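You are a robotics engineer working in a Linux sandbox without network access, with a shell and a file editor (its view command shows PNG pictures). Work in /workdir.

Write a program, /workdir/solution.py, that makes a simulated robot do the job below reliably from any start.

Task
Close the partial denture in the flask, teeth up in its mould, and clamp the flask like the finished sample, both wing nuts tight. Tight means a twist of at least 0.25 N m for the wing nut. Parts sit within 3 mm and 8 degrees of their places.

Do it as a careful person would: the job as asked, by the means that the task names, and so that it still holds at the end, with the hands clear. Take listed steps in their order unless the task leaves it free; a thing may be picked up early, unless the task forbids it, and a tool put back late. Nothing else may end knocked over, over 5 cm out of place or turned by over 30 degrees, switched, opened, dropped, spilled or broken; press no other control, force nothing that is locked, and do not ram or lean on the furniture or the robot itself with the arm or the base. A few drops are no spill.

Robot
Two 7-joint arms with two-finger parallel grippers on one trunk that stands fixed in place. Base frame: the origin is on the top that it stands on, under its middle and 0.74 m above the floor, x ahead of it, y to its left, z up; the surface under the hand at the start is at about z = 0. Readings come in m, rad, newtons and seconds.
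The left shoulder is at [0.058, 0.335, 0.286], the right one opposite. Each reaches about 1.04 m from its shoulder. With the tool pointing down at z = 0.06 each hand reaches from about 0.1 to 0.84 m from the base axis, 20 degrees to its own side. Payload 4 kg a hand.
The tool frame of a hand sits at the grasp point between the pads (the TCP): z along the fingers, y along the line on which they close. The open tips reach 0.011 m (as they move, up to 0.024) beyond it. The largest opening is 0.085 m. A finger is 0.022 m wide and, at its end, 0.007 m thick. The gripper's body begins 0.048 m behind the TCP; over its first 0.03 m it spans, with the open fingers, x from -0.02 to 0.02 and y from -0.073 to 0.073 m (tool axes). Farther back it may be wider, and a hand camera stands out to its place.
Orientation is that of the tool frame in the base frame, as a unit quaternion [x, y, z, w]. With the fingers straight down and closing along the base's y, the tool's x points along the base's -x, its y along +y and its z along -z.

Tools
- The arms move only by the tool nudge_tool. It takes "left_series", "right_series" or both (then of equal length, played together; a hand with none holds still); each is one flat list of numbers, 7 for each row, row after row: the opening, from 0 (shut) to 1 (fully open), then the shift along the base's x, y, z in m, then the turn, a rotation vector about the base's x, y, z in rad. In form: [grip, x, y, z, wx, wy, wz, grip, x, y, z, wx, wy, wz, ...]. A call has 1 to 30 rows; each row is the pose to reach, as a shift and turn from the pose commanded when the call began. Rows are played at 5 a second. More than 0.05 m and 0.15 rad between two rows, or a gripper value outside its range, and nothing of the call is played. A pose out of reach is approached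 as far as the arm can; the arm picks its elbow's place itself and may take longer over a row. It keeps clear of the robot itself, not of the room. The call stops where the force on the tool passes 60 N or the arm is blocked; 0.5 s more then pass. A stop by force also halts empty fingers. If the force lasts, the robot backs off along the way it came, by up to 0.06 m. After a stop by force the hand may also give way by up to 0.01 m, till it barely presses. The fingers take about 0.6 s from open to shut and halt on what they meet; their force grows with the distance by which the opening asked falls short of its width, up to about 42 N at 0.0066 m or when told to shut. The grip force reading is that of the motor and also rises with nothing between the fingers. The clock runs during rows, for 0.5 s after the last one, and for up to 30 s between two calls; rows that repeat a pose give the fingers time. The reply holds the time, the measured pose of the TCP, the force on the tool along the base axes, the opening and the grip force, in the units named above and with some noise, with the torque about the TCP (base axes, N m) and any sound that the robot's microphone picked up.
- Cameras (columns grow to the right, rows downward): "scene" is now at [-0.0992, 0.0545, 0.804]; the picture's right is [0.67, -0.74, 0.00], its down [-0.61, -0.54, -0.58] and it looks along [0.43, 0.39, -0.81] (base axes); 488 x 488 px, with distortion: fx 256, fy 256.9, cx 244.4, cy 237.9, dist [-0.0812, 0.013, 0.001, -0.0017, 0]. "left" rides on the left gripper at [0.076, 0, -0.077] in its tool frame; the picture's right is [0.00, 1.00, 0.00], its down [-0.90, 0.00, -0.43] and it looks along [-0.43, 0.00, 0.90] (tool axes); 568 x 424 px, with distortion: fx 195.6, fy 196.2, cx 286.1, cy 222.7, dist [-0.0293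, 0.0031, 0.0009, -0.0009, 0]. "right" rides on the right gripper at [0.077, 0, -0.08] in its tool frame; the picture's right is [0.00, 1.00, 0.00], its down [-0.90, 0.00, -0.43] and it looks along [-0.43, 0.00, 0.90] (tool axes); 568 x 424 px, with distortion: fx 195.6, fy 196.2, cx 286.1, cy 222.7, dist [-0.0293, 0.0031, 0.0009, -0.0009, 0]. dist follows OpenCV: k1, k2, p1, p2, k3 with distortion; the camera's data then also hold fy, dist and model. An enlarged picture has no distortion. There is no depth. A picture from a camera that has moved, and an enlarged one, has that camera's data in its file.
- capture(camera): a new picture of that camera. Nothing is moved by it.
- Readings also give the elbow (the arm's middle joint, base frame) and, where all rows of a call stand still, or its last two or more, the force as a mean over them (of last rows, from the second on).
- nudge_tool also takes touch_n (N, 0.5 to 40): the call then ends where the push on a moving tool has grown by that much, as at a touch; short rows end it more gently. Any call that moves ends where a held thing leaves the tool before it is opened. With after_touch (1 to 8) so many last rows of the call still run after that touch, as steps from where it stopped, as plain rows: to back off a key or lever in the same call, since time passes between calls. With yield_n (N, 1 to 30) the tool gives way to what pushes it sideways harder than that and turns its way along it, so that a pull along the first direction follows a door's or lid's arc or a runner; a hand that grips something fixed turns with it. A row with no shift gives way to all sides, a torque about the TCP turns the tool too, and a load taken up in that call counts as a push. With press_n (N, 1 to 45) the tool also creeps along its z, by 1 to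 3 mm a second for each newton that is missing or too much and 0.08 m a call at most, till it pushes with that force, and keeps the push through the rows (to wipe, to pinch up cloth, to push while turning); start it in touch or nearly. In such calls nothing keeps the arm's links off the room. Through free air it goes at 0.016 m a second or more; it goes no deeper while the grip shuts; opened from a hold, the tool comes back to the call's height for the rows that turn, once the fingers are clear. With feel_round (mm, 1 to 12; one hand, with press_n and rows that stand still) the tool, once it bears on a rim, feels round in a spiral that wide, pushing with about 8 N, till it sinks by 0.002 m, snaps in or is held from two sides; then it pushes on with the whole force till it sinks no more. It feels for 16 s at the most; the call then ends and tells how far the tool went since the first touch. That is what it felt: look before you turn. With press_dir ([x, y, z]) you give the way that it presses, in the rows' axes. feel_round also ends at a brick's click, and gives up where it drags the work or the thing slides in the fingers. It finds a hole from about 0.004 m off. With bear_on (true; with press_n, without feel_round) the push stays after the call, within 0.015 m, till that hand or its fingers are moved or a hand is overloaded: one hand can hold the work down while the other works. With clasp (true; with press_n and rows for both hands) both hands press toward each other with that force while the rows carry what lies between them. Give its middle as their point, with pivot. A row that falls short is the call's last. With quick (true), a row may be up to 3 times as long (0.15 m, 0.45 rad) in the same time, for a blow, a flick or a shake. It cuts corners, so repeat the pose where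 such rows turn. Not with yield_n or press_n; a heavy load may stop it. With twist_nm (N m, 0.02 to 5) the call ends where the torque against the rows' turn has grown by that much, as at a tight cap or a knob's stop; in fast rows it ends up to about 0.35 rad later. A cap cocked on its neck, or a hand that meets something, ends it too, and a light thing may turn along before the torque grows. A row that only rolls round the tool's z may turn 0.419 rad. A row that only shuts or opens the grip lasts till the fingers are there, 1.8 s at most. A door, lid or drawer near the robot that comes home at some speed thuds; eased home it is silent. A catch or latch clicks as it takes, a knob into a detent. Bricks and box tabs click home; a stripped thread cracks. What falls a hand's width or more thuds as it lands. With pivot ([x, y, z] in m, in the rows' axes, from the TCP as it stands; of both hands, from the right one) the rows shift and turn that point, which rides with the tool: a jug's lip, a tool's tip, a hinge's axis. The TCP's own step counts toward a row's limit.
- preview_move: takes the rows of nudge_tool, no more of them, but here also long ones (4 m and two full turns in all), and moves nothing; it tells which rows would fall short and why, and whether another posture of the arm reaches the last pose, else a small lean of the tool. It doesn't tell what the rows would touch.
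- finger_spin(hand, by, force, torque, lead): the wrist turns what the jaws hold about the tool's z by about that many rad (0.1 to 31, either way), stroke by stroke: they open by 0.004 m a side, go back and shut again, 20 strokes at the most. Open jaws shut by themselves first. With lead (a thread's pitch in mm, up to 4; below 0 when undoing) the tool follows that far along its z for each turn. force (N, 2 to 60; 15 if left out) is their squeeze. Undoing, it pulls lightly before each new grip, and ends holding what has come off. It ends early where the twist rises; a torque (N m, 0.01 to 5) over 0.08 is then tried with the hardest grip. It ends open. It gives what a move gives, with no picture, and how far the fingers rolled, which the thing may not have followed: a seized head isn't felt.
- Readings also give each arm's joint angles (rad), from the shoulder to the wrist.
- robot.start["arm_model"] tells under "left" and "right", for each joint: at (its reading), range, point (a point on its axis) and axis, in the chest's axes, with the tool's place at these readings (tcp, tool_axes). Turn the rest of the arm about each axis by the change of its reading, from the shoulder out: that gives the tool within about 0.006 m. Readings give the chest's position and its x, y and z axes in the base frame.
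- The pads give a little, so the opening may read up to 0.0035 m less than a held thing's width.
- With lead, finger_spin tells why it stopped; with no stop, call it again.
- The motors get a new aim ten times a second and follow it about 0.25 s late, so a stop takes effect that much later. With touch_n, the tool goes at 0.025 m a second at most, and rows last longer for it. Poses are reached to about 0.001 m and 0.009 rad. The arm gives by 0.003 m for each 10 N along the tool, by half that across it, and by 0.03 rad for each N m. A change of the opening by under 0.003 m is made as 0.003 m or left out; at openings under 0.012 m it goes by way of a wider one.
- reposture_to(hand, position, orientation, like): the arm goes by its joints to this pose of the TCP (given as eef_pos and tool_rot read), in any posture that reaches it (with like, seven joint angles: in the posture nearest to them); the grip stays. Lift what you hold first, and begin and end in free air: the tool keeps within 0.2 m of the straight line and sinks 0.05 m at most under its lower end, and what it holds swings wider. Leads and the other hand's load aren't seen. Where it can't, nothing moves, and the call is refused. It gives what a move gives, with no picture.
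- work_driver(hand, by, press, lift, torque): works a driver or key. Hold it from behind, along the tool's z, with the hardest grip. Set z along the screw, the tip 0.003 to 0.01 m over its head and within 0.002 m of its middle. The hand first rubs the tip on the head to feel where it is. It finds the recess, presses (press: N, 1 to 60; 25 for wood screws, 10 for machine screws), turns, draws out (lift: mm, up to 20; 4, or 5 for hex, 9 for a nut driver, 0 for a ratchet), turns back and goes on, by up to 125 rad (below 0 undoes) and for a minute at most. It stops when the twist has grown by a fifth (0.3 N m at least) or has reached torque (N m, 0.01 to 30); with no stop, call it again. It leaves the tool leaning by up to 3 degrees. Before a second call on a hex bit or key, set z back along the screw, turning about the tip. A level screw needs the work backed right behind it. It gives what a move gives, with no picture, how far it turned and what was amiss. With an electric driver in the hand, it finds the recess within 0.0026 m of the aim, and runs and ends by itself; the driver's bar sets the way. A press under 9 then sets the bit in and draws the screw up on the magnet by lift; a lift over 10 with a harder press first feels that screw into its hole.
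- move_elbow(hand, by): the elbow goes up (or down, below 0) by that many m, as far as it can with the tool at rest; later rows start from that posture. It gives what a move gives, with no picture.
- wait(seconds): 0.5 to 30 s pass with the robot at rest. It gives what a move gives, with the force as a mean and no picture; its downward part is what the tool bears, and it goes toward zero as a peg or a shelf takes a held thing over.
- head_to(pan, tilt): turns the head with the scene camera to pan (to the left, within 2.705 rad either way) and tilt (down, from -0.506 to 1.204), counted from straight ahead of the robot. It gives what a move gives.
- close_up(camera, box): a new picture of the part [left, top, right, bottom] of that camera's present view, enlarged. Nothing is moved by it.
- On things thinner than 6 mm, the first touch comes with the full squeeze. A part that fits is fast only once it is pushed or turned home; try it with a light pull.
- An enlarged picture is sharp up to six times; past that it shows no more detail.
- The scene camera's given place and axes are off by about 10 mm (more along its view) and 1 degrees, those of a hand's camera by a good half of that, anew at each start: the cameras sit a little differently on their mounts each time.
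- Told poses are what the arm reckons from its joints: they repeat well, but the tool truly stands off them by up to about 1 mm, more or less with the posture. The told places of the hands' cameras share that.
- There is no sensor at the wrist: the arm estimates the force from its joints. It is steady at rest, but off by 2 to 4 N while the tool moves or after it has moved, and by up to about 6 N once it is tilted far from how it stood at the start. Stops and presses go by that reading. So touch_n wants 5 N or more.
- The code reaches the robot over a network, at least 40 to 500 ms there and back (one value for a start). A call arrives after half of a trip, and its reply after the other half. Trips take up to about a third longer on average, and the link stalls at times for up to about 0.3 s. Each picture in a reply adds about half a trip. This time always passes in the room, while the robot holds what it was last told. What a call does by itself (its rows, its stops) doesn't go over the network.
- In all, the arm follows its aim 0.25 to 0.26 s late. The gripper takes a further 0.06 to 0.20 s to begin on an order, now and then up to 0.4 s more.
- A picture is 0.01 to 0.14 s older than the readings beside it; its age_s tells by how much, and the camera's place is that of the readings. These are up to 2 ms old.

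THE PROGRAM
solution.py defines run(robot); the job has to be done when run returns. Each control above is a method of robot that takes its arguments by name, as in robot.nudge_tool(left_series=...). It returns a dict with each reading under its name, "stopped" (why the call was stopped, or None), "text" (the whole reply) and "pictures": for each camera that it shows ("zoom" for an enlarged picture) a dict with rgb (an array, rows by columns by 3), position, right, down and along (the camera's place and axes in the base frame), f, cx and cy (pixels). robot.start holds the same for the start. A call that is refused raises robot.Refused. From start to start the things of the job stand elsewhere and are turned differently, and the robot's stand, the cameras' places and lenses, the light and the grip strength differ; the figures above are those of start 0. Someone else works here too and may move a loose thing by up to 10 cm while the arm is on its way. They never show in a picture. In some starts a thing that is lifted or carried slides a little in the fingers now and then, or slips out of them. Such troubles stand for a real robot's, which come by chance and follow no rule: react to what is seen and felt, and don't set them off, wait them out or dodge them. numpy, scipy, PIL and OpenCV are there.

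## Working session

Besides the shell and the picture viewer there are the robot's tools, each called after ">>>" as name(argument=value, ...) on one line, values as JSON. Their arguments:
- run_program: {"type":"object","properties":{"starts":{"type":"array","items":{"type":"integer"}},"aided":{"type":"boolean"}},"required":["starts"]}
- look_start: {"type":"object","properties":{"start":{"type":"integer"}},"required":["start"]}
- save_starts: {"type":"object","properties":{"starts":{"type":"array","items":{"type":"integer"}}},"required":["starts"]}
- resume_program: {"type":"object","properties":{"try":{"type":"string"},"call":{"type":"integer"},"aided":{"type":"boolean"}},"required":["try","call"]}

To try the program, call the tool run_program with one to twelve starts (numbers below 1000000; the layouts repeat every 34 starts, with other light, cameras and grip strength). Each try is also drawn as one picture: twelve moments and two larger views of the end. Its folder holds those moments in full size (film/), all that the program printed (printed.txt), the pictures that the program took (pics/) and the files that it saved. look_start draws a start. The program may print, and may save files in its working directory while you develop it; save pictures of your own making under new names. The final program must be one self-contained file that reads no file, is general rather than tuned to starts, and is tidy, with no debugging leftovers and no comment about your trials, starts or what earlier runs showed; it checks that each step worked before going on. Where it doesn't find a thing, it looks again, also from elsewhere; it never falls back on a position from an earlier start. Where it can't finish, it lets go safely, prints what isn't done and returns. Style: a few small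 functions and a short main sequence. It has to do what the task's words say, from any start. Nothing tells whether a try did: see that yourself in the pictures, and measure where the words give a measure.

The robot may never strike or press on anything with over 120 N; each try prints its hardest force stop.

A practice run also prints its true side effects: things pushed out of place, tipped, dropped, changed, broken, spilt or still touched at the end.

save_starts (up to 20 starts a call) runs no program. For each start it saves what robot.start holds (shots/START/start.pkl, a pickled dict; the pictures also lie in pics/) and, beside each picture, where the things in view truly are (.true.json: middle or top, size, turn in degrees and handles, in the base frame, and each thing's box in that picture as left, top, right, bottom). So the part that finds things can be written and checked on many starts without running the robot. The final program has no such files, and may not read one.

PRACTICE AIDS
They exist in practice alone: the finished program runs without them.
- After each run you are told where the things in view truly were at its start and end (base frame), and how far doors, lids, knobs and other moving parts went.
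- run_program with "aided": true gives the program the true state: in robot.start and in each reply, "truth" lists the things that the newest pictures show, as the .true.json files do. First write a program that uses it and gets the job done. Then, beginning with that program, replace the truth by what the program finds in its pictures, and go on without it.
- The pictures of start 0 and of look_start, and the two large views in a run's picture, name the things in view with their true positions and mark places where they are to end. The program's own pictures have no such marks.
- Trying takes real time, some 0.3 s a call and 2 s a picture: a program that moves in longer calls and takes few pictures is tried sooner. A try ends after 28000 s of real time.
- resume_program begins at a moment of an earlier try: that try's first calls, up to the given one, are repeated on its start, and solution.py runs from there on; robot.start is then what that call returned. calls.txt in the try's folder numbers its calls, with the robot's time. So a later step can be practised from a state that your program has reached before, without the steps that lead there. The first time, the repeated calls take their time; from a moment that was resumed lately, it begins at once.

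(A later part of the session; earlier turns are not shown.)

```bash
cd /workdir; cat runs/024_start0/log.txt | cut -c1-400 | head -80; cat runs/024_start0/printed.txt | tail -20
```

```text
   2.6   at left [265.1 612.8 329.6 | 144.0 0.3 179.8] [-32.   5.  25.  97.  -3.  78. -87.] elbow 0.71
   2.6     preview: right hand would fall short: row 9, 10, 11, 12, 13, 14, 15 (row 9: joint 6, 7 at its end (1 is at the shoulder); short by 0.02 m and 2.182 rad; another posture of the arm reaches the last pose)
   2.6     preview: right hand would fall short: row 9, 10, 11, 12, 13, 14, 15 (row 9: joint 6, 7 at its end (1 is at the shoulder); short by 0.002 m and 0.995 rad; another posture of the arm reaches the last pose)
   2.6     preview: right hand would fall short: row 10, 11, 12, 13, 14, 15 (row 10: joint 6, 7 at its end (1 is at the shoulder); short by 0.009 m and 2.95 rad; another posture of the arm reaches the last pose)
   2.6     preview: right hand would fall short: row 9, 10, 11, 12, 13, 14, 15 (row 9: joint 6, 7 at its end (1 is at the shoulder); short by 0.02 m and 2.077 rad; another posture of the arm reaches the last pose)
   2.6     preview: right hand would fall short: row 9, 10, 11, 12, 13, 14, 15 (row 9: joint 6, 7 at its end (1 is at the shoulder); short by 0.02 m and 2.147 rad; another posture of the arm reaches the last pose)
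   2.6     preview: right hand would fall short: row 9, 10, 11, 12, 13, 14, 15 (row 9: joint 6, 7 at its end (1 is at the shoulder); short by 0.021 m and 2.077 rad; another posture of the arm reaches the last pose)
   4.3     reply move_elbow ['right hand out of reach, approached as far as the arm can: row 1']
   4.3     preview: right hand would fall short: row 9, 10, 11, 12, 13, 14, 15 (row 9: joint 6, 7 at its end (1 is at the shoulder); short by 0.02 m and 2.182 rad; another posture of the arm reaches the last pose)
   4.3     preview: right hand would fall short: row 9, 10, 11, 12, 13, 14, 15 (row 9: joint 6, 7 at its end (1 is at the shoulder); short by 0.002 m and 0.995 rad; another posture of the arm reaches the last pose)
   4.3     preview: right hand would fall short: row 10, 11, 12, 13, 14, 15 (row 10: joint 6, 7 at its end (1 is at the shoulder); short by 0.009 m and 2.95 rad; another posture of the arm reaches the last pose)
   4.3     preview: right hand would fall short: row 9, 10, 11, 12, 13, 14, 15 (row 9: joint 6, 7 at its end (1 is at the shoulder); short by 0.02 m and 2.077 rad; another posture of the arm reaches the last pose)
   4.3     preview: right hand would fall short: row 9, 10, 11, 12, 13, 14, 15 (row 9: joint 6, 7 at its end (1 is at the shoulder); short by 0.02 m and 2.147 rad; another posture of the arm reaches the last pose)
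   4.3     preview: right hand would fall short: row 9, 10, 11, 12, 13, 14, 15 (row 9: joint 6, 7 at its end (1 is at the shoulder); short by 0.021 m and 2.077 rad; another posture of the arm reaches the last pose)
   4.3 PRINT Trouble: the right arm found no way to where it was needed
   4.3     preview: right hand would fall short: row 9, 10, 11, 12, 13, 14, 15 (row 9: joint 6, 7 at its end (1 is at the shoulder); short by 0.02 m and 2.182 rad; another posture of the arm reaches the last pose)
   4.3     preview: right hand would fall short: row 9, 10, 11, 12, 13, 14, 15 (row 9: joint 6, 7 at its end (1 is at the shoulder); short by 0.002 m and 0.995 rad; another posture of the arm reaches the last pose)
   4.3     preview: right hand would fall short: row 10, 11, 12, 13, 14, 15 (row 10: joint 6, 7 at its end (1 is at the shoulder); short by 0.009 m and 2.95 rad; another posture of the arm reaches the last pose)
   4.3     preview: right hand would fall short: row 9, 10, 11, 12, 13, 14, 15 (row 9: joint 6, 7 at its end (1 is at the shoulder); short by 0.02 m and 2.077 rad; another posture of the arm reaches the last pose)
   4.3     preview: right hand would fall short: row 9, 10, 11, 12, 13, 14, 15 (row 9: joint 6, 7 at its end (1 is at the shoulder); short by 0.02 m and 2.147 rad; another posture of the arm reaches the last pose)
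   4.3     preview: right hand would fall short: row 9, 10, 11, 12, 13, 14, 15 (row 9: joint 6, 7 at its end (1 is at the shoulder); short by 0.021 m and 2.077 rad; another posture of the arm reaches the last pose)
   6.7     reply move_elbow ['right hand out of reach, approached as far as the arm can: row 1']
   6.7     preview: right hand would fall short: row 9, 10, 11, 12, 13, 14, 15 (row 9: joint 6, 7 at its end (1 is at the shoulder); short by 0.02 m and 2.182 rad; another posture of the arm reaches the last pose)
   6.7     preview: right hand would fall short: row 9, 10, 11, 12, 13, 14, 15 (row 9: joint 6, 7 at its end (1 is at the shoulder); short by 0.002 m and 0.995 rad; another posture of the arm reaches the last pose)
   6.7     preview: right hand would fall short: row 10, 11, 12, 13, 14, 15 (row 10: joint 6, 7 at its end (1 is at the shoulder); short by 0.009 m and 2.95 rad; another posture of the arm reaches the last pose)
   6.7     preview: right hand would fall short: row 9, 10, 11, 12, 13, 14, 15 (row 9: joint 6, 7 at its end (1 is at the shoulder); short by 0.02 m and 2.077 rad; another posture of the arm reaches the last pose)
   6.7     preview: right hand would fall short: row 9, 10, 11, 12, 13, 14, 15 (row 9: joint 6, 7 at its end (1 is at the shoulder); short by 0.02 m and 2.147 rad; another posture of the arm reaches the last pose)
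   6.7     preview: right hand would fall short: row 9, 10, 11, 12, 13, 14, 15 (row 9: joint 6, 7 at its end (1 is at the shoulder); short by 0.021 m and 2.077 rad; another posture of the arm reaches the last pose)
   6.7 PRINT Trouble: the right arm found no way to where it was needed
   6.7     preview: right hand would fall short: row 9, 10, 11, 12, 13, 14, 15 (row 9: joint 6, 7 at its end (1 is at the shoulder); short by 0.02 m and 2.182 rad; another posture of the arm reaches the last pose)
   6.7     preview: right hand would fall short: row 9, 10, 11, 12, 13, 14, 15 (row 9: joint 6, 7 at its end (1 is at the shoulder); short by 0.002 m and 0.995 rad; another posture of the arm reaches the last pose)
   6.7     preview: right hand would fall short: row 10, 11, 12, 13, 14, 15 (row 10: joint 6, 7 at its end (1 is at the shoulder); short by 0.009 m and 2.95 rad; another posture of the arm reaches the last pose)
   6.7     preview: right hand would fall short: row 9, 10, 11, 12, 13, 14, 15 (row 9: joint 6, 7 at its end (1 is at the shoulder); short by 0.02 m and 2.077 rad; another posture of the arm reaches the last pose)
   6.7     preview: right hand would fall short: row 9, 10, 11, 12, 13, 14, 15 (row 9: joint 6, 7 at its end (1 is at the shoulder); short by 0.02 m and 2.147 rad; another posture of the arm reaches the last pose)
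   6.7     preview: right hand would fall short: row 9, 10, 11, 12, 13, 14, 15 (row 9: joint 6, 7 at its end (1 is at the shoulder); short by 0.021 m and 2.077 rad; another posture of the arm reaches the last pose)
   9.2     reply move_elbow ['right hand out of reach, approached as far as the arm can: row 1']
   9.2     preview: right hand would fall short: row 9, 10, 11, 12, 13, 14, 15 (row 9: joint 6, 7 at its end (1 is at the shoulder); short by 0.02 m and 2.182 rad; another posture of the arm reaches the last pose)
   9.2     preview: right hand would fall short: row 9, 10, 11, 12, 13, 14, 15 (row 9: joint 6, 7 at its end (1 is at the shoulder); short by 0.002 m and 0.995 rad; another posture of the arm reaches the last pose)
   9.2     preview: right hand would fall short: row 10, 11, 12, 13, 14, 15 (row 10: joint 6, 7 at its end (1 is at the shoulder); short by 0.009 m and 2.95 rad; another posture of the arm reaches the last pose)
   9.2     preview: right hand would fall short: row 9, 10, 11, 12, 13, 14, 15 (row 9: joint 6, 7 at its end (1 is at the shoulder); short by 0.02 m and 2.077 rad; another posture of the arm reaches the last pose)
   9.2     preview: right hand would fall short: row 9, 10, 11, 12, 13, 14, 15 (row 9: joint 6, 7 at its end (1 is at the shoulder); short by 0.02 m and 2.147 rad; another posture of the arm reaches the last pose)
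   9.2     preview: right hand would fall short: row 9, 10, 11, 12, 13, 14, 15 (row 9: joint 6, 7 at its end (1 is at the shoulder); short by 0.021 m and 2.077 rad; another posture of the arm reaches the last pose)
   9.2 PRINT Trouble: the right arm found no way to where it was needed
   9.2 PRINT Stopped, as the right arm found no way to where it was needed. Not done: the lower flask half is not in its place; the denture is not in its place; the flask ring is not in its place; the flask lid is not in its place; the pressure bar is not in its place; the wing nut is not in its place; the wing nut is not in its place
   9.2 END real 36 calls 41 previews 37
Trouble: the right arm found no way to where it was needed
Trouble: the right arm found no way to where it was needed
Trouble: the right arm found no way to where it was needed
Stopped, as the right arm found no way to where it was needed. Not done: the lower flask half is not in its place; the denture is not in its place; the flask ring is not in its place; the flask lid is not in its place; the pressure bar is not in its place; the wing nut is not in its place; the wing nut is not in its place
```

```bash
cd /workdir; cat src/a_geometry.py src/c_arm.py
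```

```text
"""Closes the partial denture in its flask and clamps the flask with the bar and both wing nuts.

The parts are found with the hand cameras by fitting their known shapes to the edges in the
pictures. Poses are 4 x 4 matrices in the base frame; lengths are in m, shapes are drawn in mm.
"""
from dataclasses import dataclass, field
from functools import cache
from itertools import islice, product

import cv2
import numpy as np
from numpy.linalg import inv, norm
from scipy.spatial.transform import Rotation as Rot


class Trouble(Exception):
    """A step did not work out; it may be tried again."""


# ---------------------------------------------------------------- poses

def frame(place=(0, 0, 0), turn=(0, 0, 0)):
    pose = np.eye(4)
    pose[:3, 3], pose[:3, :3] = place, Rot.from_rotvec(turn).as_matrix()
    return pose


def flat(x, y, yaw, z=0.0):
    return frame((x, y, z), (0, 0, yaw))


def down(place, yaw, lean=0.0):
    """The tool pointing down; a positive lean turns it about its closing line, camera uppermost."""
    return frame(place, (0, 0, yaw)) @ frame(turn=(0, np.pi + lean, 0))


def shifted(pose, step):
    return frame(step) @ pose


def raised(pose, height):
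    return shifted(pose, (0, 0, height))


def apply(pose, points):
    return np.asarray(points) @ pose[:3, :3].T + pose[:3, 3]


def change(a, b):
    """The shift and the rotation vector, in base axes, that take pose a to pose b."""
    return np.r_[b[:3, 3] - a[:3, 3], Rot.from_matrix(b[:3, :3] @ a[:3, :3].T).as_rotvec()]


def changed(pose, by):
    return frame(pose[:3, 3] + by[:3], by[3:]) @ frame(-pose[:3, 3]) @ pose


def heading(pose):
    return np.arctan2(-pose[0, 1], pose[1, 1])


def wrap(angle):
    return (angle + np.pi) % (2 * np.pi) - np.pi


def unit(v):
    return v / np.maximum(norm(v, axis=-1, keepdims=True), 1e-12)


HALF_TURN = flat(0, 0, np.pi)


# ---------------------------------------------------------------- shapes

def rounded(corners, radius, steps=3):
    corners, t = np.array(corners, float), np.linspace(0, 1, steps + 1)[:, None]
    return np.vstack([b + radius * ((1 - t) ** 2 * unit(a - b) + t ** 2 * unit(c - b))
                      for a, b, c in zip(np.roll(corners, 1, 0), corners, np.roll(corners, -1, 0))])


def oblong(a, b, radius, narrow=None, steps=3):
    narrow = narrow or b
    return rounded([(a, -b), (a, b), (-a, narrow), (-a, -narrow)], radius, steps)


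def circle(radius, x=0.0):
    t = np.arange(20) * np.pi / 10
    return np.c_[x + radius * np.cos(t), radius * np.sin(t)]


def loft(*levels, foot=False, top=False):
    """The faces that join outlines, each given with its height."""
    rings = [np.c_[outline, np.full(len(outline), z)] for outline, z in levels]
    walls = [np.array([a[i - 1], a[i], b[i], b[i - 1]])
             for a, b in zip(rings, rings[1:]) for i in range(len(a))]
    return walls + [rings[0][::-1]] * foot + [rings[-1]] * top


def lathe(x, *profile, top=False):
    return loft(*[(circle(radius, x), z) for radius, z in profile], top=top)


def triangles(faces):
    return np.array([(f[0], f[i], f[i + 1]) for f in faces for i in range(1, len(f) - 1)]) / 1000


class Shape:
    """A mesh, with points along its edges and the normals of the two faces that meet there."""

    def __init__(self, faces, spacing):
        edges, rows = {}, []
        for face in faces:
            ahead = np.roll(face, -1, 0)
            normal = unit(np.cross(face, ahead).sum(0))
            for a, b in zip(face, ahead):
                edges.setdefault(frozenset((tuple(a.round(4)), tuple(b.round(4)))), [a, b]).append(normal)
        for a, b, *normals in edges.values():
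            count = max(1, round(norm(b - a) / spacing))
            sharp = len(normals) == 1 or normals[0] @ normals[-1] < 0.8
            rows += [np.r_[(a + (b - a) * (i + 0.5) / count) / 1000, unit(b - a), normals[0], normals[-1], sharp]
                     for i in range(count)]
        self.points, self.tangents, self.left, self.right, sharp = np.hsplit(np.array(rows), [3, 6, 9, 12])
        self.sharp, self.triangles = sharp[:, 0] > 0, triangles(faces)


def flask_wall(low, high):
    outer, inset = oblong(39, 28, 14), oblong(38, 27, 13.4)
    return (inset, low), (outer, low + 1), (outer, high - 1), (inset, high)


def clamp_faces():
    faces = loft((oblong(74, 40, 8.2), 0.3), (oblong(74, 40, 8.2), 11.7), top=True)
    faces += loft((oblong(44, 33, 2), 12), (oblong(44, 33, 2), 15.7), (oblong(41.7, 30.7, 0.3), 16),
                  (oblong(40, 29, 0.3), 14.6), (oblong(40, 29, 0.3), 12))
    for x in (-58, 58):
        faces += lathe(x, (3.6, 12), (3.6, 65)) + lathe(x, (4, 65), (4, 92.6), (3, 93.6), top=True)
    return faces


def mould_faces(*surround):
    hollow = oblong(18.6, 8.35, 2.5, 5.25)
    return loft(*surround, (oblong(19.4, 9.15, 3, 6.05), 22), (hollow, 20.9), (hollow, 17.8), top=True)


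def lower_faces():
    faces = loft(*flask_wall(0, 22), (oblong(26, 21, 7), 22), foot=True) + mould_faces((oblong(25.99, 21, 7), 22))
    for x in (-32.5, 32.5):
        faces += lathe(x, (2.45, 22), (2.45, 30.6), (1.25, 32), top=True)
    return faces


def denture_faces():
    gum = oblong(18.05, 7.65, 2.65, 4.65)
    faces = loft((gum, 0.3), (gum, 6), (oblong(16.8, 6.4, 2.15, 3.4), 7.2), foot=True, top=True)
    for x, a, b in ((-14, 3.3, 3.95), (-7, 3.3, 3.95), (1.8, 5.25, 4.9), (12.2, 5.25, 4.9)):
        tooth = oblong(a, b, 0.95 * min(a, b), steps=4)
        faces += loft(*[(k * tooth + (x, 0), z) for k, z in
                        ((0.94, 7.2), (1, 9.8), (0.97, 12.2), (0.84, 14.1), (0.6, 14.9), (0.2, 15.1))], top=True)
    return faces


def ring_faces():
    window, mouth = oblong(26, 21, 7), oblong(26.8, 21.8, 7.5)
    faces = loft((mouth, 0), *flask_wall(0, 24), (mouth, 24), (window, 23.2), (window, 0.8), (mouth, 0))
    return faces + [f for x in (-32.5, 32.5) for f in lathe(x, (3.8, 24), (2.7, 22.9))]


def lid_faces():
    plug = oblong(25, 20, 7)
    return loft((plug, 0), (plug, 6), foot=True) + loft(*flask_wall(6, 15), foot=True, top=True)


def bar_faces():
    faces = loft((oblong(71, 11, 6.4), 0.3), (oblong(71, 11, 6.4), 9.8), foot=True, top=True)
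    return faces + [f for x in (-58, 58) for f in lathe(x, (5.1, 10), (4.4, 9.3))]


def nut_faces():
    faces = lathe(0, (7.9, 0), (8.5, 0.6), (8.5, 11.4), (7.9, 12), (5.2, 12), (4.3, 11.1), (4.3, 0.9), (5.2, 0), (7.9, 0))
    rim = np.array([(8.3, 1.8), (15, 5), (20, 15), (18, 21), (12, 20), (7.6, 12)])
    side = np.array([(8.3, 2.7), (14.4, 5.6), (19.1, 15), (17.4, 20.1), (12.5, 19.3), (8.3, 11.6)])
    wing = loft((side, -1.7), (rim, -0.9), (rim, 0.9), (side, 1.7), foot=True, top=True)
    return faces + [f[:, [0, 2, 1]] * (s, -s, 1) for s in (1, -1) for f in wing]


def stack_faces(count):
    """The clamp with so many parts in their places."""
    layers = [(clamp_faces, 0, 0), (lower_faces, 0, 12), (denture_faces, 0, 30), (ring_faces, 0, 34),
              (lid_faces, 0, 52), (bar_faces, 0, 67), (nut_faces, -58, 77), (nut_faces, 58, 77)]
    return [face + (x, 0, z) for faces, x, z in layers[:count + 1] if faces is not denture_faces for face in faces()]


def fingertip(width):
    """How far the fingertips reach beyond the TCP at this opening."""
    return np.sqrt(0.0575 ** 2 - (width / 2 - 0.0055) ** 2) - 0.033


def finger_triangles(width):
    """Both fingers, a little enlarged, in the tool frame."""
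    y, z = 500 * width, 1000 * fingertip(width)
    sections = ((20, 0, 36, z - 70), (20, 0, 24, z - 42), (12, -0.5, 16, z - 36), (12, -0.5, 8.5, z + 1))
    finger = loft(*[(np.array([(a, y + b), (a, y + c), (-a, y + c), (-a, y + b)]), h) for a, b, c, h in sections],
                  foot=True, top=True)
    return triangles(finger + [f * (-1, -1, 1) for f in finger])


def pad_edges(width):
    """Points and tangents, in the tool frame, of the edges of both finger pads that the camera sees."""
    lines = [((10.9, y, -4.9), (10.9, y, -37.5)) for y in (0.05, 1.55, 6.65)]
    lines += [((10.9, y, -37.5), (-10.9, y, -37.5)) for y in (0, 1.5)]
    lines += [((-10.9, 0.05, -4.9), (-10.9, 0.05, -37.5)), ((6, 0.07, 0), (-6, 0.07, 0)),
              ((10.23, 0.07, -2.45), (10.23, 6.7, -2.45))]
    a, b = np.array(lines).transpose(1, 0, 2) / 1000
    points = (a + np.linspace(0.08, 0.92, 14)[:, None, None] * (b - a)).reshape(-1, 3)
    points, tangents = points + (0, width / 2, fingertip(width)), np.tile(unit(b - a), (14, 1))
    return np.vstack([points, points * (1, -1, 1)]), np.vstack([tangents, tangents * (1, -1, 1)])


@cache
def hand_points(width):
    """Points on the fingers, the gripper's body, its camera and the wrist, in the tool frame."""
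    y, tip = 500 * width, 1000 * fingertip(width)
    finger = [(x, y + out, tip - back) for x, back in ((-6, 0), (6, 0), *product((-11, 11), (5, 15, 25, 35))) for out in (0, 8)]
    links = [(x, k * (y + out), tip - back) for x in (-20, -10, 0, 10, 20) for out, back in ((24, 42), (31, 58), (31, 78))
             for k in (np.linspace(0, 1, 8) if back > 50 else (0.6, 0.8, 1))]
    body = [(*p, -back) for back in range(85, 360, 15) for p in circle(38 if back < 170 else 48)]
    camera = [(*(p + (81, 0)), -88 + 30 * np.sin(up)) for up in np.linspace(-1.4, 1.4, 9) for p in circle(30 * np.cos(up))]
    side = np.array(finger + links)
    return np.vstack([side, side * (1, -1, 1), body, camera]) / 1000


# ---------------------------------------------------------------- the arms

HAND = 0.309        # from the wrist's centre to the TCP
WIDEST = 0.085


def between(a, b, step, swing):
    """Poses on the straight way from a to b, b included."""
    by = change(a, b)
    count = int(max(norm(by[:3]) / step, norm(by[3:]) / swing)) + 1
    return [changed(a, by * i / count) for i in range(1, count + 1)]


class Arm:
    def __init__(self, robot, name):
        self.robot, self.name, self.readings = robot, name, robot.start
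        self.column = np.array(robot.start["arm_model"][name]["point"][0][:2])
        self.side = np.sign(self.column[1])
        self.opening, self.mount_error, self.calibrated = WIDEST, np.zeros(6), False
        self.load = self.grip = None
        self.twist = -self.side * self.read("joint angles")[6]

    def call(self, control, **arguments):
        reply = getattr(self.robot, control)(**arguments)
        if f"{self.name}_width" in reply:
            self.readings = reply
        return reply

    def read(self, what):
        return self.readings[f"{self.name}_{what}"]

    @property
    def pose(self):
        return frame(self.read("eef_pos"), Rot.from_quat(self.read("tool_rot")).as_rotvec())

    @property
    def width(self):
        return self.read("width")

    def series(self, steps):
        return {f"{self.name}_series": [float(v) for step in steps for v in (self.opening / WIDEST, *step)]}

    def nudge(self, steps, **options):
        """Plays one call's rows and tells whether it was stopped; raises Trouble if the load is lost."""
        stopped = self.call("nudge_tool", **self.series(steps), **options)["stopped"]
        halfway = self.twist + steps[-1][5] / 2
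        self.twist = halfway + wrap(self.polar(self.pose)[3] - halfway)
        if self.load and self.width < self.grip.width - 0.005:
            part, self.load = self.load, None
            part.pose, part.seen = self.pose @ inv(self.grip.pose), False
            raise Trouble(f"the {part.kind.name} slipped out of the fingers")
        return stopped

    def play(self, poses, **options):
        start = self.pose
        for i in range(0, len(poses), 20):
            if self.nudge([change(start, pose) for pose in poses[i:i + 20]], **options):
                return True
            start = poses[i:i + 20][-1]
        return False

    def follow(self, poses, **options):
        """Goes through the poses, and raises Trouble unless it arrives."""
        stopped = self.play(poses + poses[-1:], **options)
        gap = change(self.pose, poses[-1])
        if stopped or norm(gap[:3]) > 0.005 or norm(gap[3:]) > 0.04:
            raise Trouble(f"the {self.name} hand was held up on its way")

    def move(self, goal, step=0.03, **options):
        self.follow(between(self.pose, goal, step, 0.12), **options)

    def settle(self, goal):
        for _ in range(3):
            gap = change(self.pose, goal)
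            if norm(gap[:3]) > 0.0003 or norm(gap[3:]) > 0.004:
                self.move(goal)

    def sink(self, depth, touch=6, step=0.003):
        """Goes straight down, until it touches something at the latest."""
        return self.play(between(self.pose, raised(self.pose, -depth), step, 1), touch_n=touch)

    def roll(self, angle, rise=0.0, rest=0, **options):
        """Turns the tool, which points down, about its own axis."""
        count = int(abs(angle) / 0.41) + 1
        shares = np.minimum(np.arange(1, count + rest + 1) / count, 1)
        return self.nudge(shares[:, None] * (0, 0, rise, 0, 0, angle), **options)

    def jaws(self, opening):
        self.opening = min(opening, WIDEST)
        self.nudge(np.zeros((2, 6)))

    def picture(self, box):
        return View(self, self.call("close_up", camera=self.name, box=[float(v) for v in box])["pictures"]["zoom"])

    def look(self, points, margin=12):
        """An enlarged picture of the place where these points are."""
        whole = self.robot.start["pictures"][self.name]
        axes = np.array([whole["right"], whole["down"], whole["along"]])
        then = frame(self.robot.start[f"{self.name}_eef_pos"],
                     Rot.from_quat(self.robot.start[f"{self.name}_tool_rot"]).as_rotvec())
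        seen = (apply(then, apply(inv(self.pose), points) - self.mount_error[:3]) - whole["position"]) @ axes.T
        size = np.array(whole["rgb"].shape[1::-1])
        pixels = np.clip((whole["cx"], whole["cy"]) + whole["f"] * seen[:, :2] / np.maximum(seen[:, 2:], 0.01), 0, size)
        half = size * min(0.5, max(1 / 12, *((np.ptp(pixels, axis=0) / 2 + margin) / size)))
        middle = np.clip((pixels.min(0) + pixels.max(0)) / 2, half, size - half)
        return self.picture(np.r_[middle - half, middle + half])

    def calibrate(self):
        views = []
        for opening in (0.05, 0.02):
            self.jaws(opening)
            views.append(self.look(apply(self.pose, pad_edges(opening)[0]), margin=30))
        self.jaws(WIDEST)
        self.calibrated = find_mount(self, views) > 0.5

    def polar(self, pose):
        """The wrist's radius and bearing about the column, the TCP's height, the tool's twist and lean."""
        x, y = apply(pose, (0, 0, -HAND))[:2] - self.column
        bearing = np.arctan2(y, x)
        return np.array([np.hypot(x, y), bearing, pose[2, 3], wrap(heading(pose) - bearing - np.pi),
                         np.arctan2(pose[2, 0], -pose[2, 2])])

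    def pose_at(self, radius, bearing, height, twist, lean):
        turn = down((0, 0, 0), bearing + np.pi + twist, lean)
        x, y = self.column + radius * np.array([np.cos(bearing), np.sin(bearing)]) + HAND * turn[:2, 2]
        return shifted(turn, (x, y, height))

    def station(self, degrees):
        """A pose high over the table, for looking round or for waiting."""
        return self.pose_at(0.35, self.side * np.radians(degrees), 0.33, self.side * np.pi / 2, 0)

    def reaches(self, *paths):
        """Whether the arm can follow these paths one after the other."""
        poses = [path[i] for path in paths for i in np.unique(np.linspace(0, len(path) - 1, 15).astype(int))]
        reply = self.robot.preview_move(**self.series([change(self.pose, pose) for pose in poses]))
        return "every row is in reach" in reply["text"]
```

```bash
cd /workdir; cat src/e_plan.py
```

```text
# ---------------------------------------------------------------- planning

HOVER = 0.055       # the hand waits this high over a grip
SPARE = 0.012       # the jaws open this much wider than what they take


class Bench:
    """The arms, the parts and all else that is known about the table."""

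    def __init__(self, robot):
        self.arms = [Arm(robot, "left"), Arm(robot, "right")]
        self.clamp, self.sample = Part(stack(0)), Part(SAMPLE)
        lower = Part(LOWER, self.clamp)
        ring = Part(RING, lower)
        self.bar = Part(BAR, self.clamp)
        self.flask = [lower, Part(DENTURE, lower), ring, Part(LID, ring), self.bar]
        self.nuts = [Part(NUT, self.bar, stud) for stud in STUDS]
        self.parts = [self.clamp, *self.flask, *self.nuts]
        self.table, self.others = None, np.full(CELLS, UNSEEN, np.float32)
        self.worker = None
        eye = robot.start["pictures"]["scene"]
        self.middle = (np.array(eye["position"]) - np.array(eye["along"]) * eye["position"][2] / eye["along"][2])[:2]

    @property
    def things(self):
        return [part for part in self.parts + [self.sample] if part.pose is not None]

    @property
    def stack(self):
        return [self.clamp] + [part for part in self.parts if part.seated]

    def room(self, without=()):
        meshes = [part.mesh for part in self.things if part not in without]
        return Room(np.maximum(self.others, painted(np.concatenate(meshes))) if meshes else self.others)

    def cover(self, part):
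        """The meshes of the other parts nearby, which may hide this one."""
        return [other.mesh for other in self.things if other is not part and other.seen
                and norm(other.pose[:3, 3] - part.pose[:3, 3]) < 0.2]


class Room:
    """The heights over which a hand has to stay, with narrow and with wide margins."""

    def __init__(self, heights):
        self.narrow = np.maximum(heights, grown(heights * (heights > 0.04), 0.006))
        self.wide, self.generous = grown(heights, 0.012), grown(heights, 0.024)

    def cost(self, arm, tool, width):
        """How awkward a pose of the tool is; infinite where the hand can't be."""
        radius, bearing, _, twist, lean = arm.polar(tool)
        if not 0.245 < radius < 0.68:
            return np.inf
        points = apply(tool, hand_points(min(WIDEST, width + SPARE)))
        gap = post_gap(points)
        if gap < 0.004 or (points[:, 2] < self.narrow[cells(points)]).any():
            return np.inf
        close = (points[:, 2] < self.wide[cells(points)]).any()
        return (close + 20 * max(0, 0.04 - gap) + 0.1 * twist ** 2 + 3 * max(0, abs(twist) - 2.6) + abs(lean)
                + 15 * max(0, 0.3 - radius, radius - 0.6) + max(0, -arm.side * bearing - 1.2))


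@dataclass
class Grip:
    pose: np.ndarray    # of the tool, in the part's frame
    width: float
    cost: float = 0.0


def grip_for(rest, hold, flip=0.0, lean=0.0):
    x, y, _, width, tip = np.array(hold) / 1000
    corner = down((x, y, tip + 0.005 + 0.006 * abs(np.sin(lean))), np.radians(hold[2]) + flip, lean)
    return Grip(inv(rest.pose) @ corner @ frame((0, 0, 0.005 - fingertip(width))), width, 0.4 * rest.holds.index(hold))


def onward_grips(rest):
    """The grips with which a part that lies so can be put in its place or, at least, be set up."""
    return [grip_for(rest, rest.holds[0], flip) for flip in ((0, np.pi) if rest.upright else (0,))]


def all_grips(rest):
    return [grip_for(rest, hold, flip, lean) for hold in rest.holds for flip in (0, np.pi)
            for lean in np.radians((0, -20, 15, 30, 45, 60))]


def detours(a, b):
    """Ways between two places in an arm's polar coordinates, the plainest first."""
    upright = [np.array([0.42, p[1], p[2], np.clip(p[3], -2, 2), 0]) for p in (a, b)]
    ahead = (upright[0] + upright[1]) / 2 * (1, 0, 1, 1, 1)
    return ([a, b], [a, np.r_[b[0], a[1], b[2:]], b], [a, np.r_[a[0], b[1], a[2:]], b],
            [a, *upright, b], [a, ahead, b], [a, upright[0], ahead, upright[1], b])


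def sweep(arm, knots):
    """Polar coordinates along the knots, close enough together for the rows of a call."""
    line = [knots[0]]
    for a, b in zip(knots, knots[1:]):
        poses = [arm.pose_at(*p) for p in np.linspace(a, b, 9)]
        steps = np.array([change(p, q) for p, q in zip(poses, poses[1:])])
        count = int(8 * max(norm(steps[:, :3], axis=1).max() / 0.04, norm(steps[:, 3:], axis=1).max() / 0.13)) + 1
        line += list(np.linspace(a, b, count + 1)[1:])
    return np.array(line)


def route(room, arm, goal, load=np.zeros((0, 3)), before=None):
    """A path of poses to the goal over all that is in the way, with the twist at its end; or None.

    It starts where the arm is or, to plan ahead, at the end of the route given as before.
    """
    start, twist = (before[0][-1], before[1]) if before else (arm.pose, arm.twist)
    a, b = arm.polar(start), arm.polar(goal)
    a[3] = twist + wrap(a[3] - twist)
    body = np.vstack([hand_points(arm.opening), load])
    twists = sorted((t for t in b[3] + np.array([0, -2, 2]) * np.pi if abs(t) < 3.7), key=lambda t: abs(t - a[3]) + 2 * abs(t))
    for knots in (way for ways in zip(*[detours(a, np.r_[b[:3], t, b[4]]) for t in twists]) for way in ways):
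        line = sweep(arm, knots)
        points = np.array([apply(arm.pose_at(*p), body) for p in line])
        lacking = (room.generous[cells(points)] + 0.015 - points[..., 2]).max(1)
        line[:, 2] = np.maximum(line[:, 2], (line[:, 2] + lacking).max())
        poses = [arm.pose_at(*p) for p in line]
        if post_gap(np.array([apply(pose, body) for pose in poses[1:]])) > 0.002:
            path = between(start, poses[0], 0.035, 0.12) + poses[1:] + between(poses[-1], goal, 0.035, 0.12)
            if arm.reaches(*([before[0]] if before else []), path):
                return path, line[-1, 3]
    return None


def travel(bench, arm, goal):
    """Takes a hand, with what it holds, over everything to the goal."""
    room = bench.room(without=[arm.load])
    load = load_points(arm.load, arm.grip) if arm.load else np.zeros((0, 3))
    found = route(room, arm, goal, load)
    if not found:
        arm.call("move_elbow", hand=arm.name, by=0.3)
        found = route(room, arm, goal, load)
    if not found:
        raise Trouble(f"the {arm.name} arm found no way to where it was needed")
    arm.follow(found[0])


def make_way(bench, arm):
    """Sends the other arm to wait at its side, unless it is there."""
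    other = next(other for other in bench.arms if other is not arm)
    if norm(change(other.pose, other.station(54))[:3]) > 0.02:
        travel(bench, other, other.station(54))


@dataclass
class Move:
    """An arm takes a part with a grip and lets it go at the goal; it should then come to rest as told."""
    arm: Arm
    grip: Grip
    goal: np.ndarray
    rest: Rest = None       # None for its seat
    result: np.ndarray = None


def load_points(part, grip):
    return apply(inv(grip.pose), part.kind.shape.points[::12])


def first_possible(bench, room, part, takes, moves):
    """The first move that the arm can really make; takes are pairs of arm and grip, moves(take) their moves."""
    costs = [room.cost(arm, part.pose @ grip.pose, grip.width) + grip.cost for arm, grip in takes]
    for i in [i for i in np.argsort(costs) if costs[i] < np.inf][:14]:
        arm, grip = takes[i]
        options = list(islice(moves(arm, grip), 4))
        if not options:
            continue
        make_way(bench, arm)
        there = route(room, arm, part.pose @ grip.pose)
        for move in options if there else ():
            if route(room, arm, move.goal @ grip.pose, load_points(part, grip), there):
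                return move
    return None


def seats(part):
    if part.kind is NUT:
        return [part.seat @ flat(0, 0, yaw) for yaw in (np.pi / 2, -np.pi / 2)]
    return [part.seat] + [part.seat @ HALF_TURN] * (part.kind is not DENTURE)


def seating_move(bench, room, part):
    around = bench.room(without=[part, *bench.stack])

    def moves(arm, grip):
        costs = [(around.cost(arm, seat @ grip.pose, grip.width), seat) for seat in seats(part)]
        return (Move(arm, grip, seat) for cost, seat in sorted(costs, key=lambda c: c[0]) if cost < np.inf)
    return first_possible(bench, room, part, [(bench.worker, grip) for grip in onward_grips(part.rest)], moves)


def can_work(room, arm, clamp):
    """Whether an arm can fill the clamp and turn both nuts where it stands."""
    radii, bearings = np.array([arm.polar(down(apply(clamp, (x, 0, 0)), 0))[:2] for x in STUDS]).T
    if radii.min() < 0.26 or radii.max() > 0.63 or (arm.side * bearings).min() < -1.3:
        return False
    tools = [arm.pose_at(r, b, 0.1, twist, 0) for r, b in zip(radii, bearings) for twist in np.linspace(-2.1, 2.1, 7)]
    tools += [clamp @ down((0, 0, 0.037), yaw) for yaw in (0, np.pi)]
    return (post_gap(np.array([apply(tool, hand_points(0.06)) for tool in tools])) > 0.02
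            and all(room.cost(arm, tool, 0.05) < np.inf for tool in tools))


def spots(bench, room, part, rest):
    """Free places where the part, lying so, is handy for the working arm; the nearest first."""
    arm, outline = bench.worker, apply(rest.pose, part.kind.shape.points[::6])
    places = [arm.column + radius * np.array([np.cos(bearing), np.sin(bearing)])
              for radius in np.arange(0.3, 0.57, 0.035) for bearing in arm.side * np.arange(-1.2, 2.2, 0.035 / radius)]
    places.sort(key=lambda p: norm(p - part.pose[:2, 3]) + 0.3 * norm(p - bench.clamp.pose[:2, 3]))
    yaws = heading(part.pose @ inv(part.rest.pose)) + np.radians(sorted(range(-160, 181, 20), key=abs))
    for place, yaw in product((p for p in places if bench.table[cells(p)] and not room.generous[cells(p)]), yaws):
        level = flat(*place, yaw)
        under = cells(apply(level, outline))
        if bench.table[under].all() and not room.generous[under].any():
            if can_work(room, arm, level) if part is bench.clamp else all(
                    room.cost(arm, level @ rest.pose @ grip.pose, grip.width) < 0.6 for grip in onward_grips(rest)):
                yield level


def table_move(bench, room, part, takes, rest, release):
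    """A move to a free spot, where the part is let go in the release pose and comes to the given rest."""
    free = list(islice(spots(bench, room, part, rest), 1500))

    def moves(arm, grip):
        tried = []
        for level in free:
            if all(norm(change(level, other) * (10, 10, 0, 0, 0, 1)) > 1 for other in tried):
                if room.cost(arm, level @ release @ grip.pose, grip.width) < 0.8 + abs(arm.polar(release @ grip.pose)[4]):
                    tried.append(level)
                    yield Move(arm, grip, level @ release, rest, level @ rest.pose)
    return first_possible(bench, room, part, takes, moves)


def next_move(bench, part):
    """The move that does most for a part: to its seat, else setting it up, else to a handier spot."""
    room, move = bench.room(without=[part]), None
    if not part.rest.upright:
        tipping = frame((0, 0, 0.003), (np.radians(20), 0, 0))
        takes = [(arm, grip) for arm in bench.arms for grip in onward_grips(part.rest)]
        move = table_move(bench, room, part, takes, part.kind.rests[0], tipping)
    elif part is not bench.clamp:
        move = seating_move(bench, room, part)
    takes = list(product(bench.arms, all_grips(part.rest)))
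    move = move or table_move(bench, room, part, takes, part.rest, part.rest.pose)
    if not move:
        raise Trouble(f"no way was found to move the {part.kind.name}")
    return move


def choose_worker(bench):
    """The arm that can work at the clamp where it stands, or else that has the most parts in easy reach."""
    room = bench.room(without=[bench.clamp])

    def merit(arm):
        radii = np.array([norm(part.pose[:2, 3] - arm.column) for part in bench.parts])
        return 10 * can_work(room, arm, bench.clamp.pose) + ((radii > 0.25) & (radii < 0.65)).sum() - radii.mean()
    bench.worker = max(bench.arms, key=merit)
```

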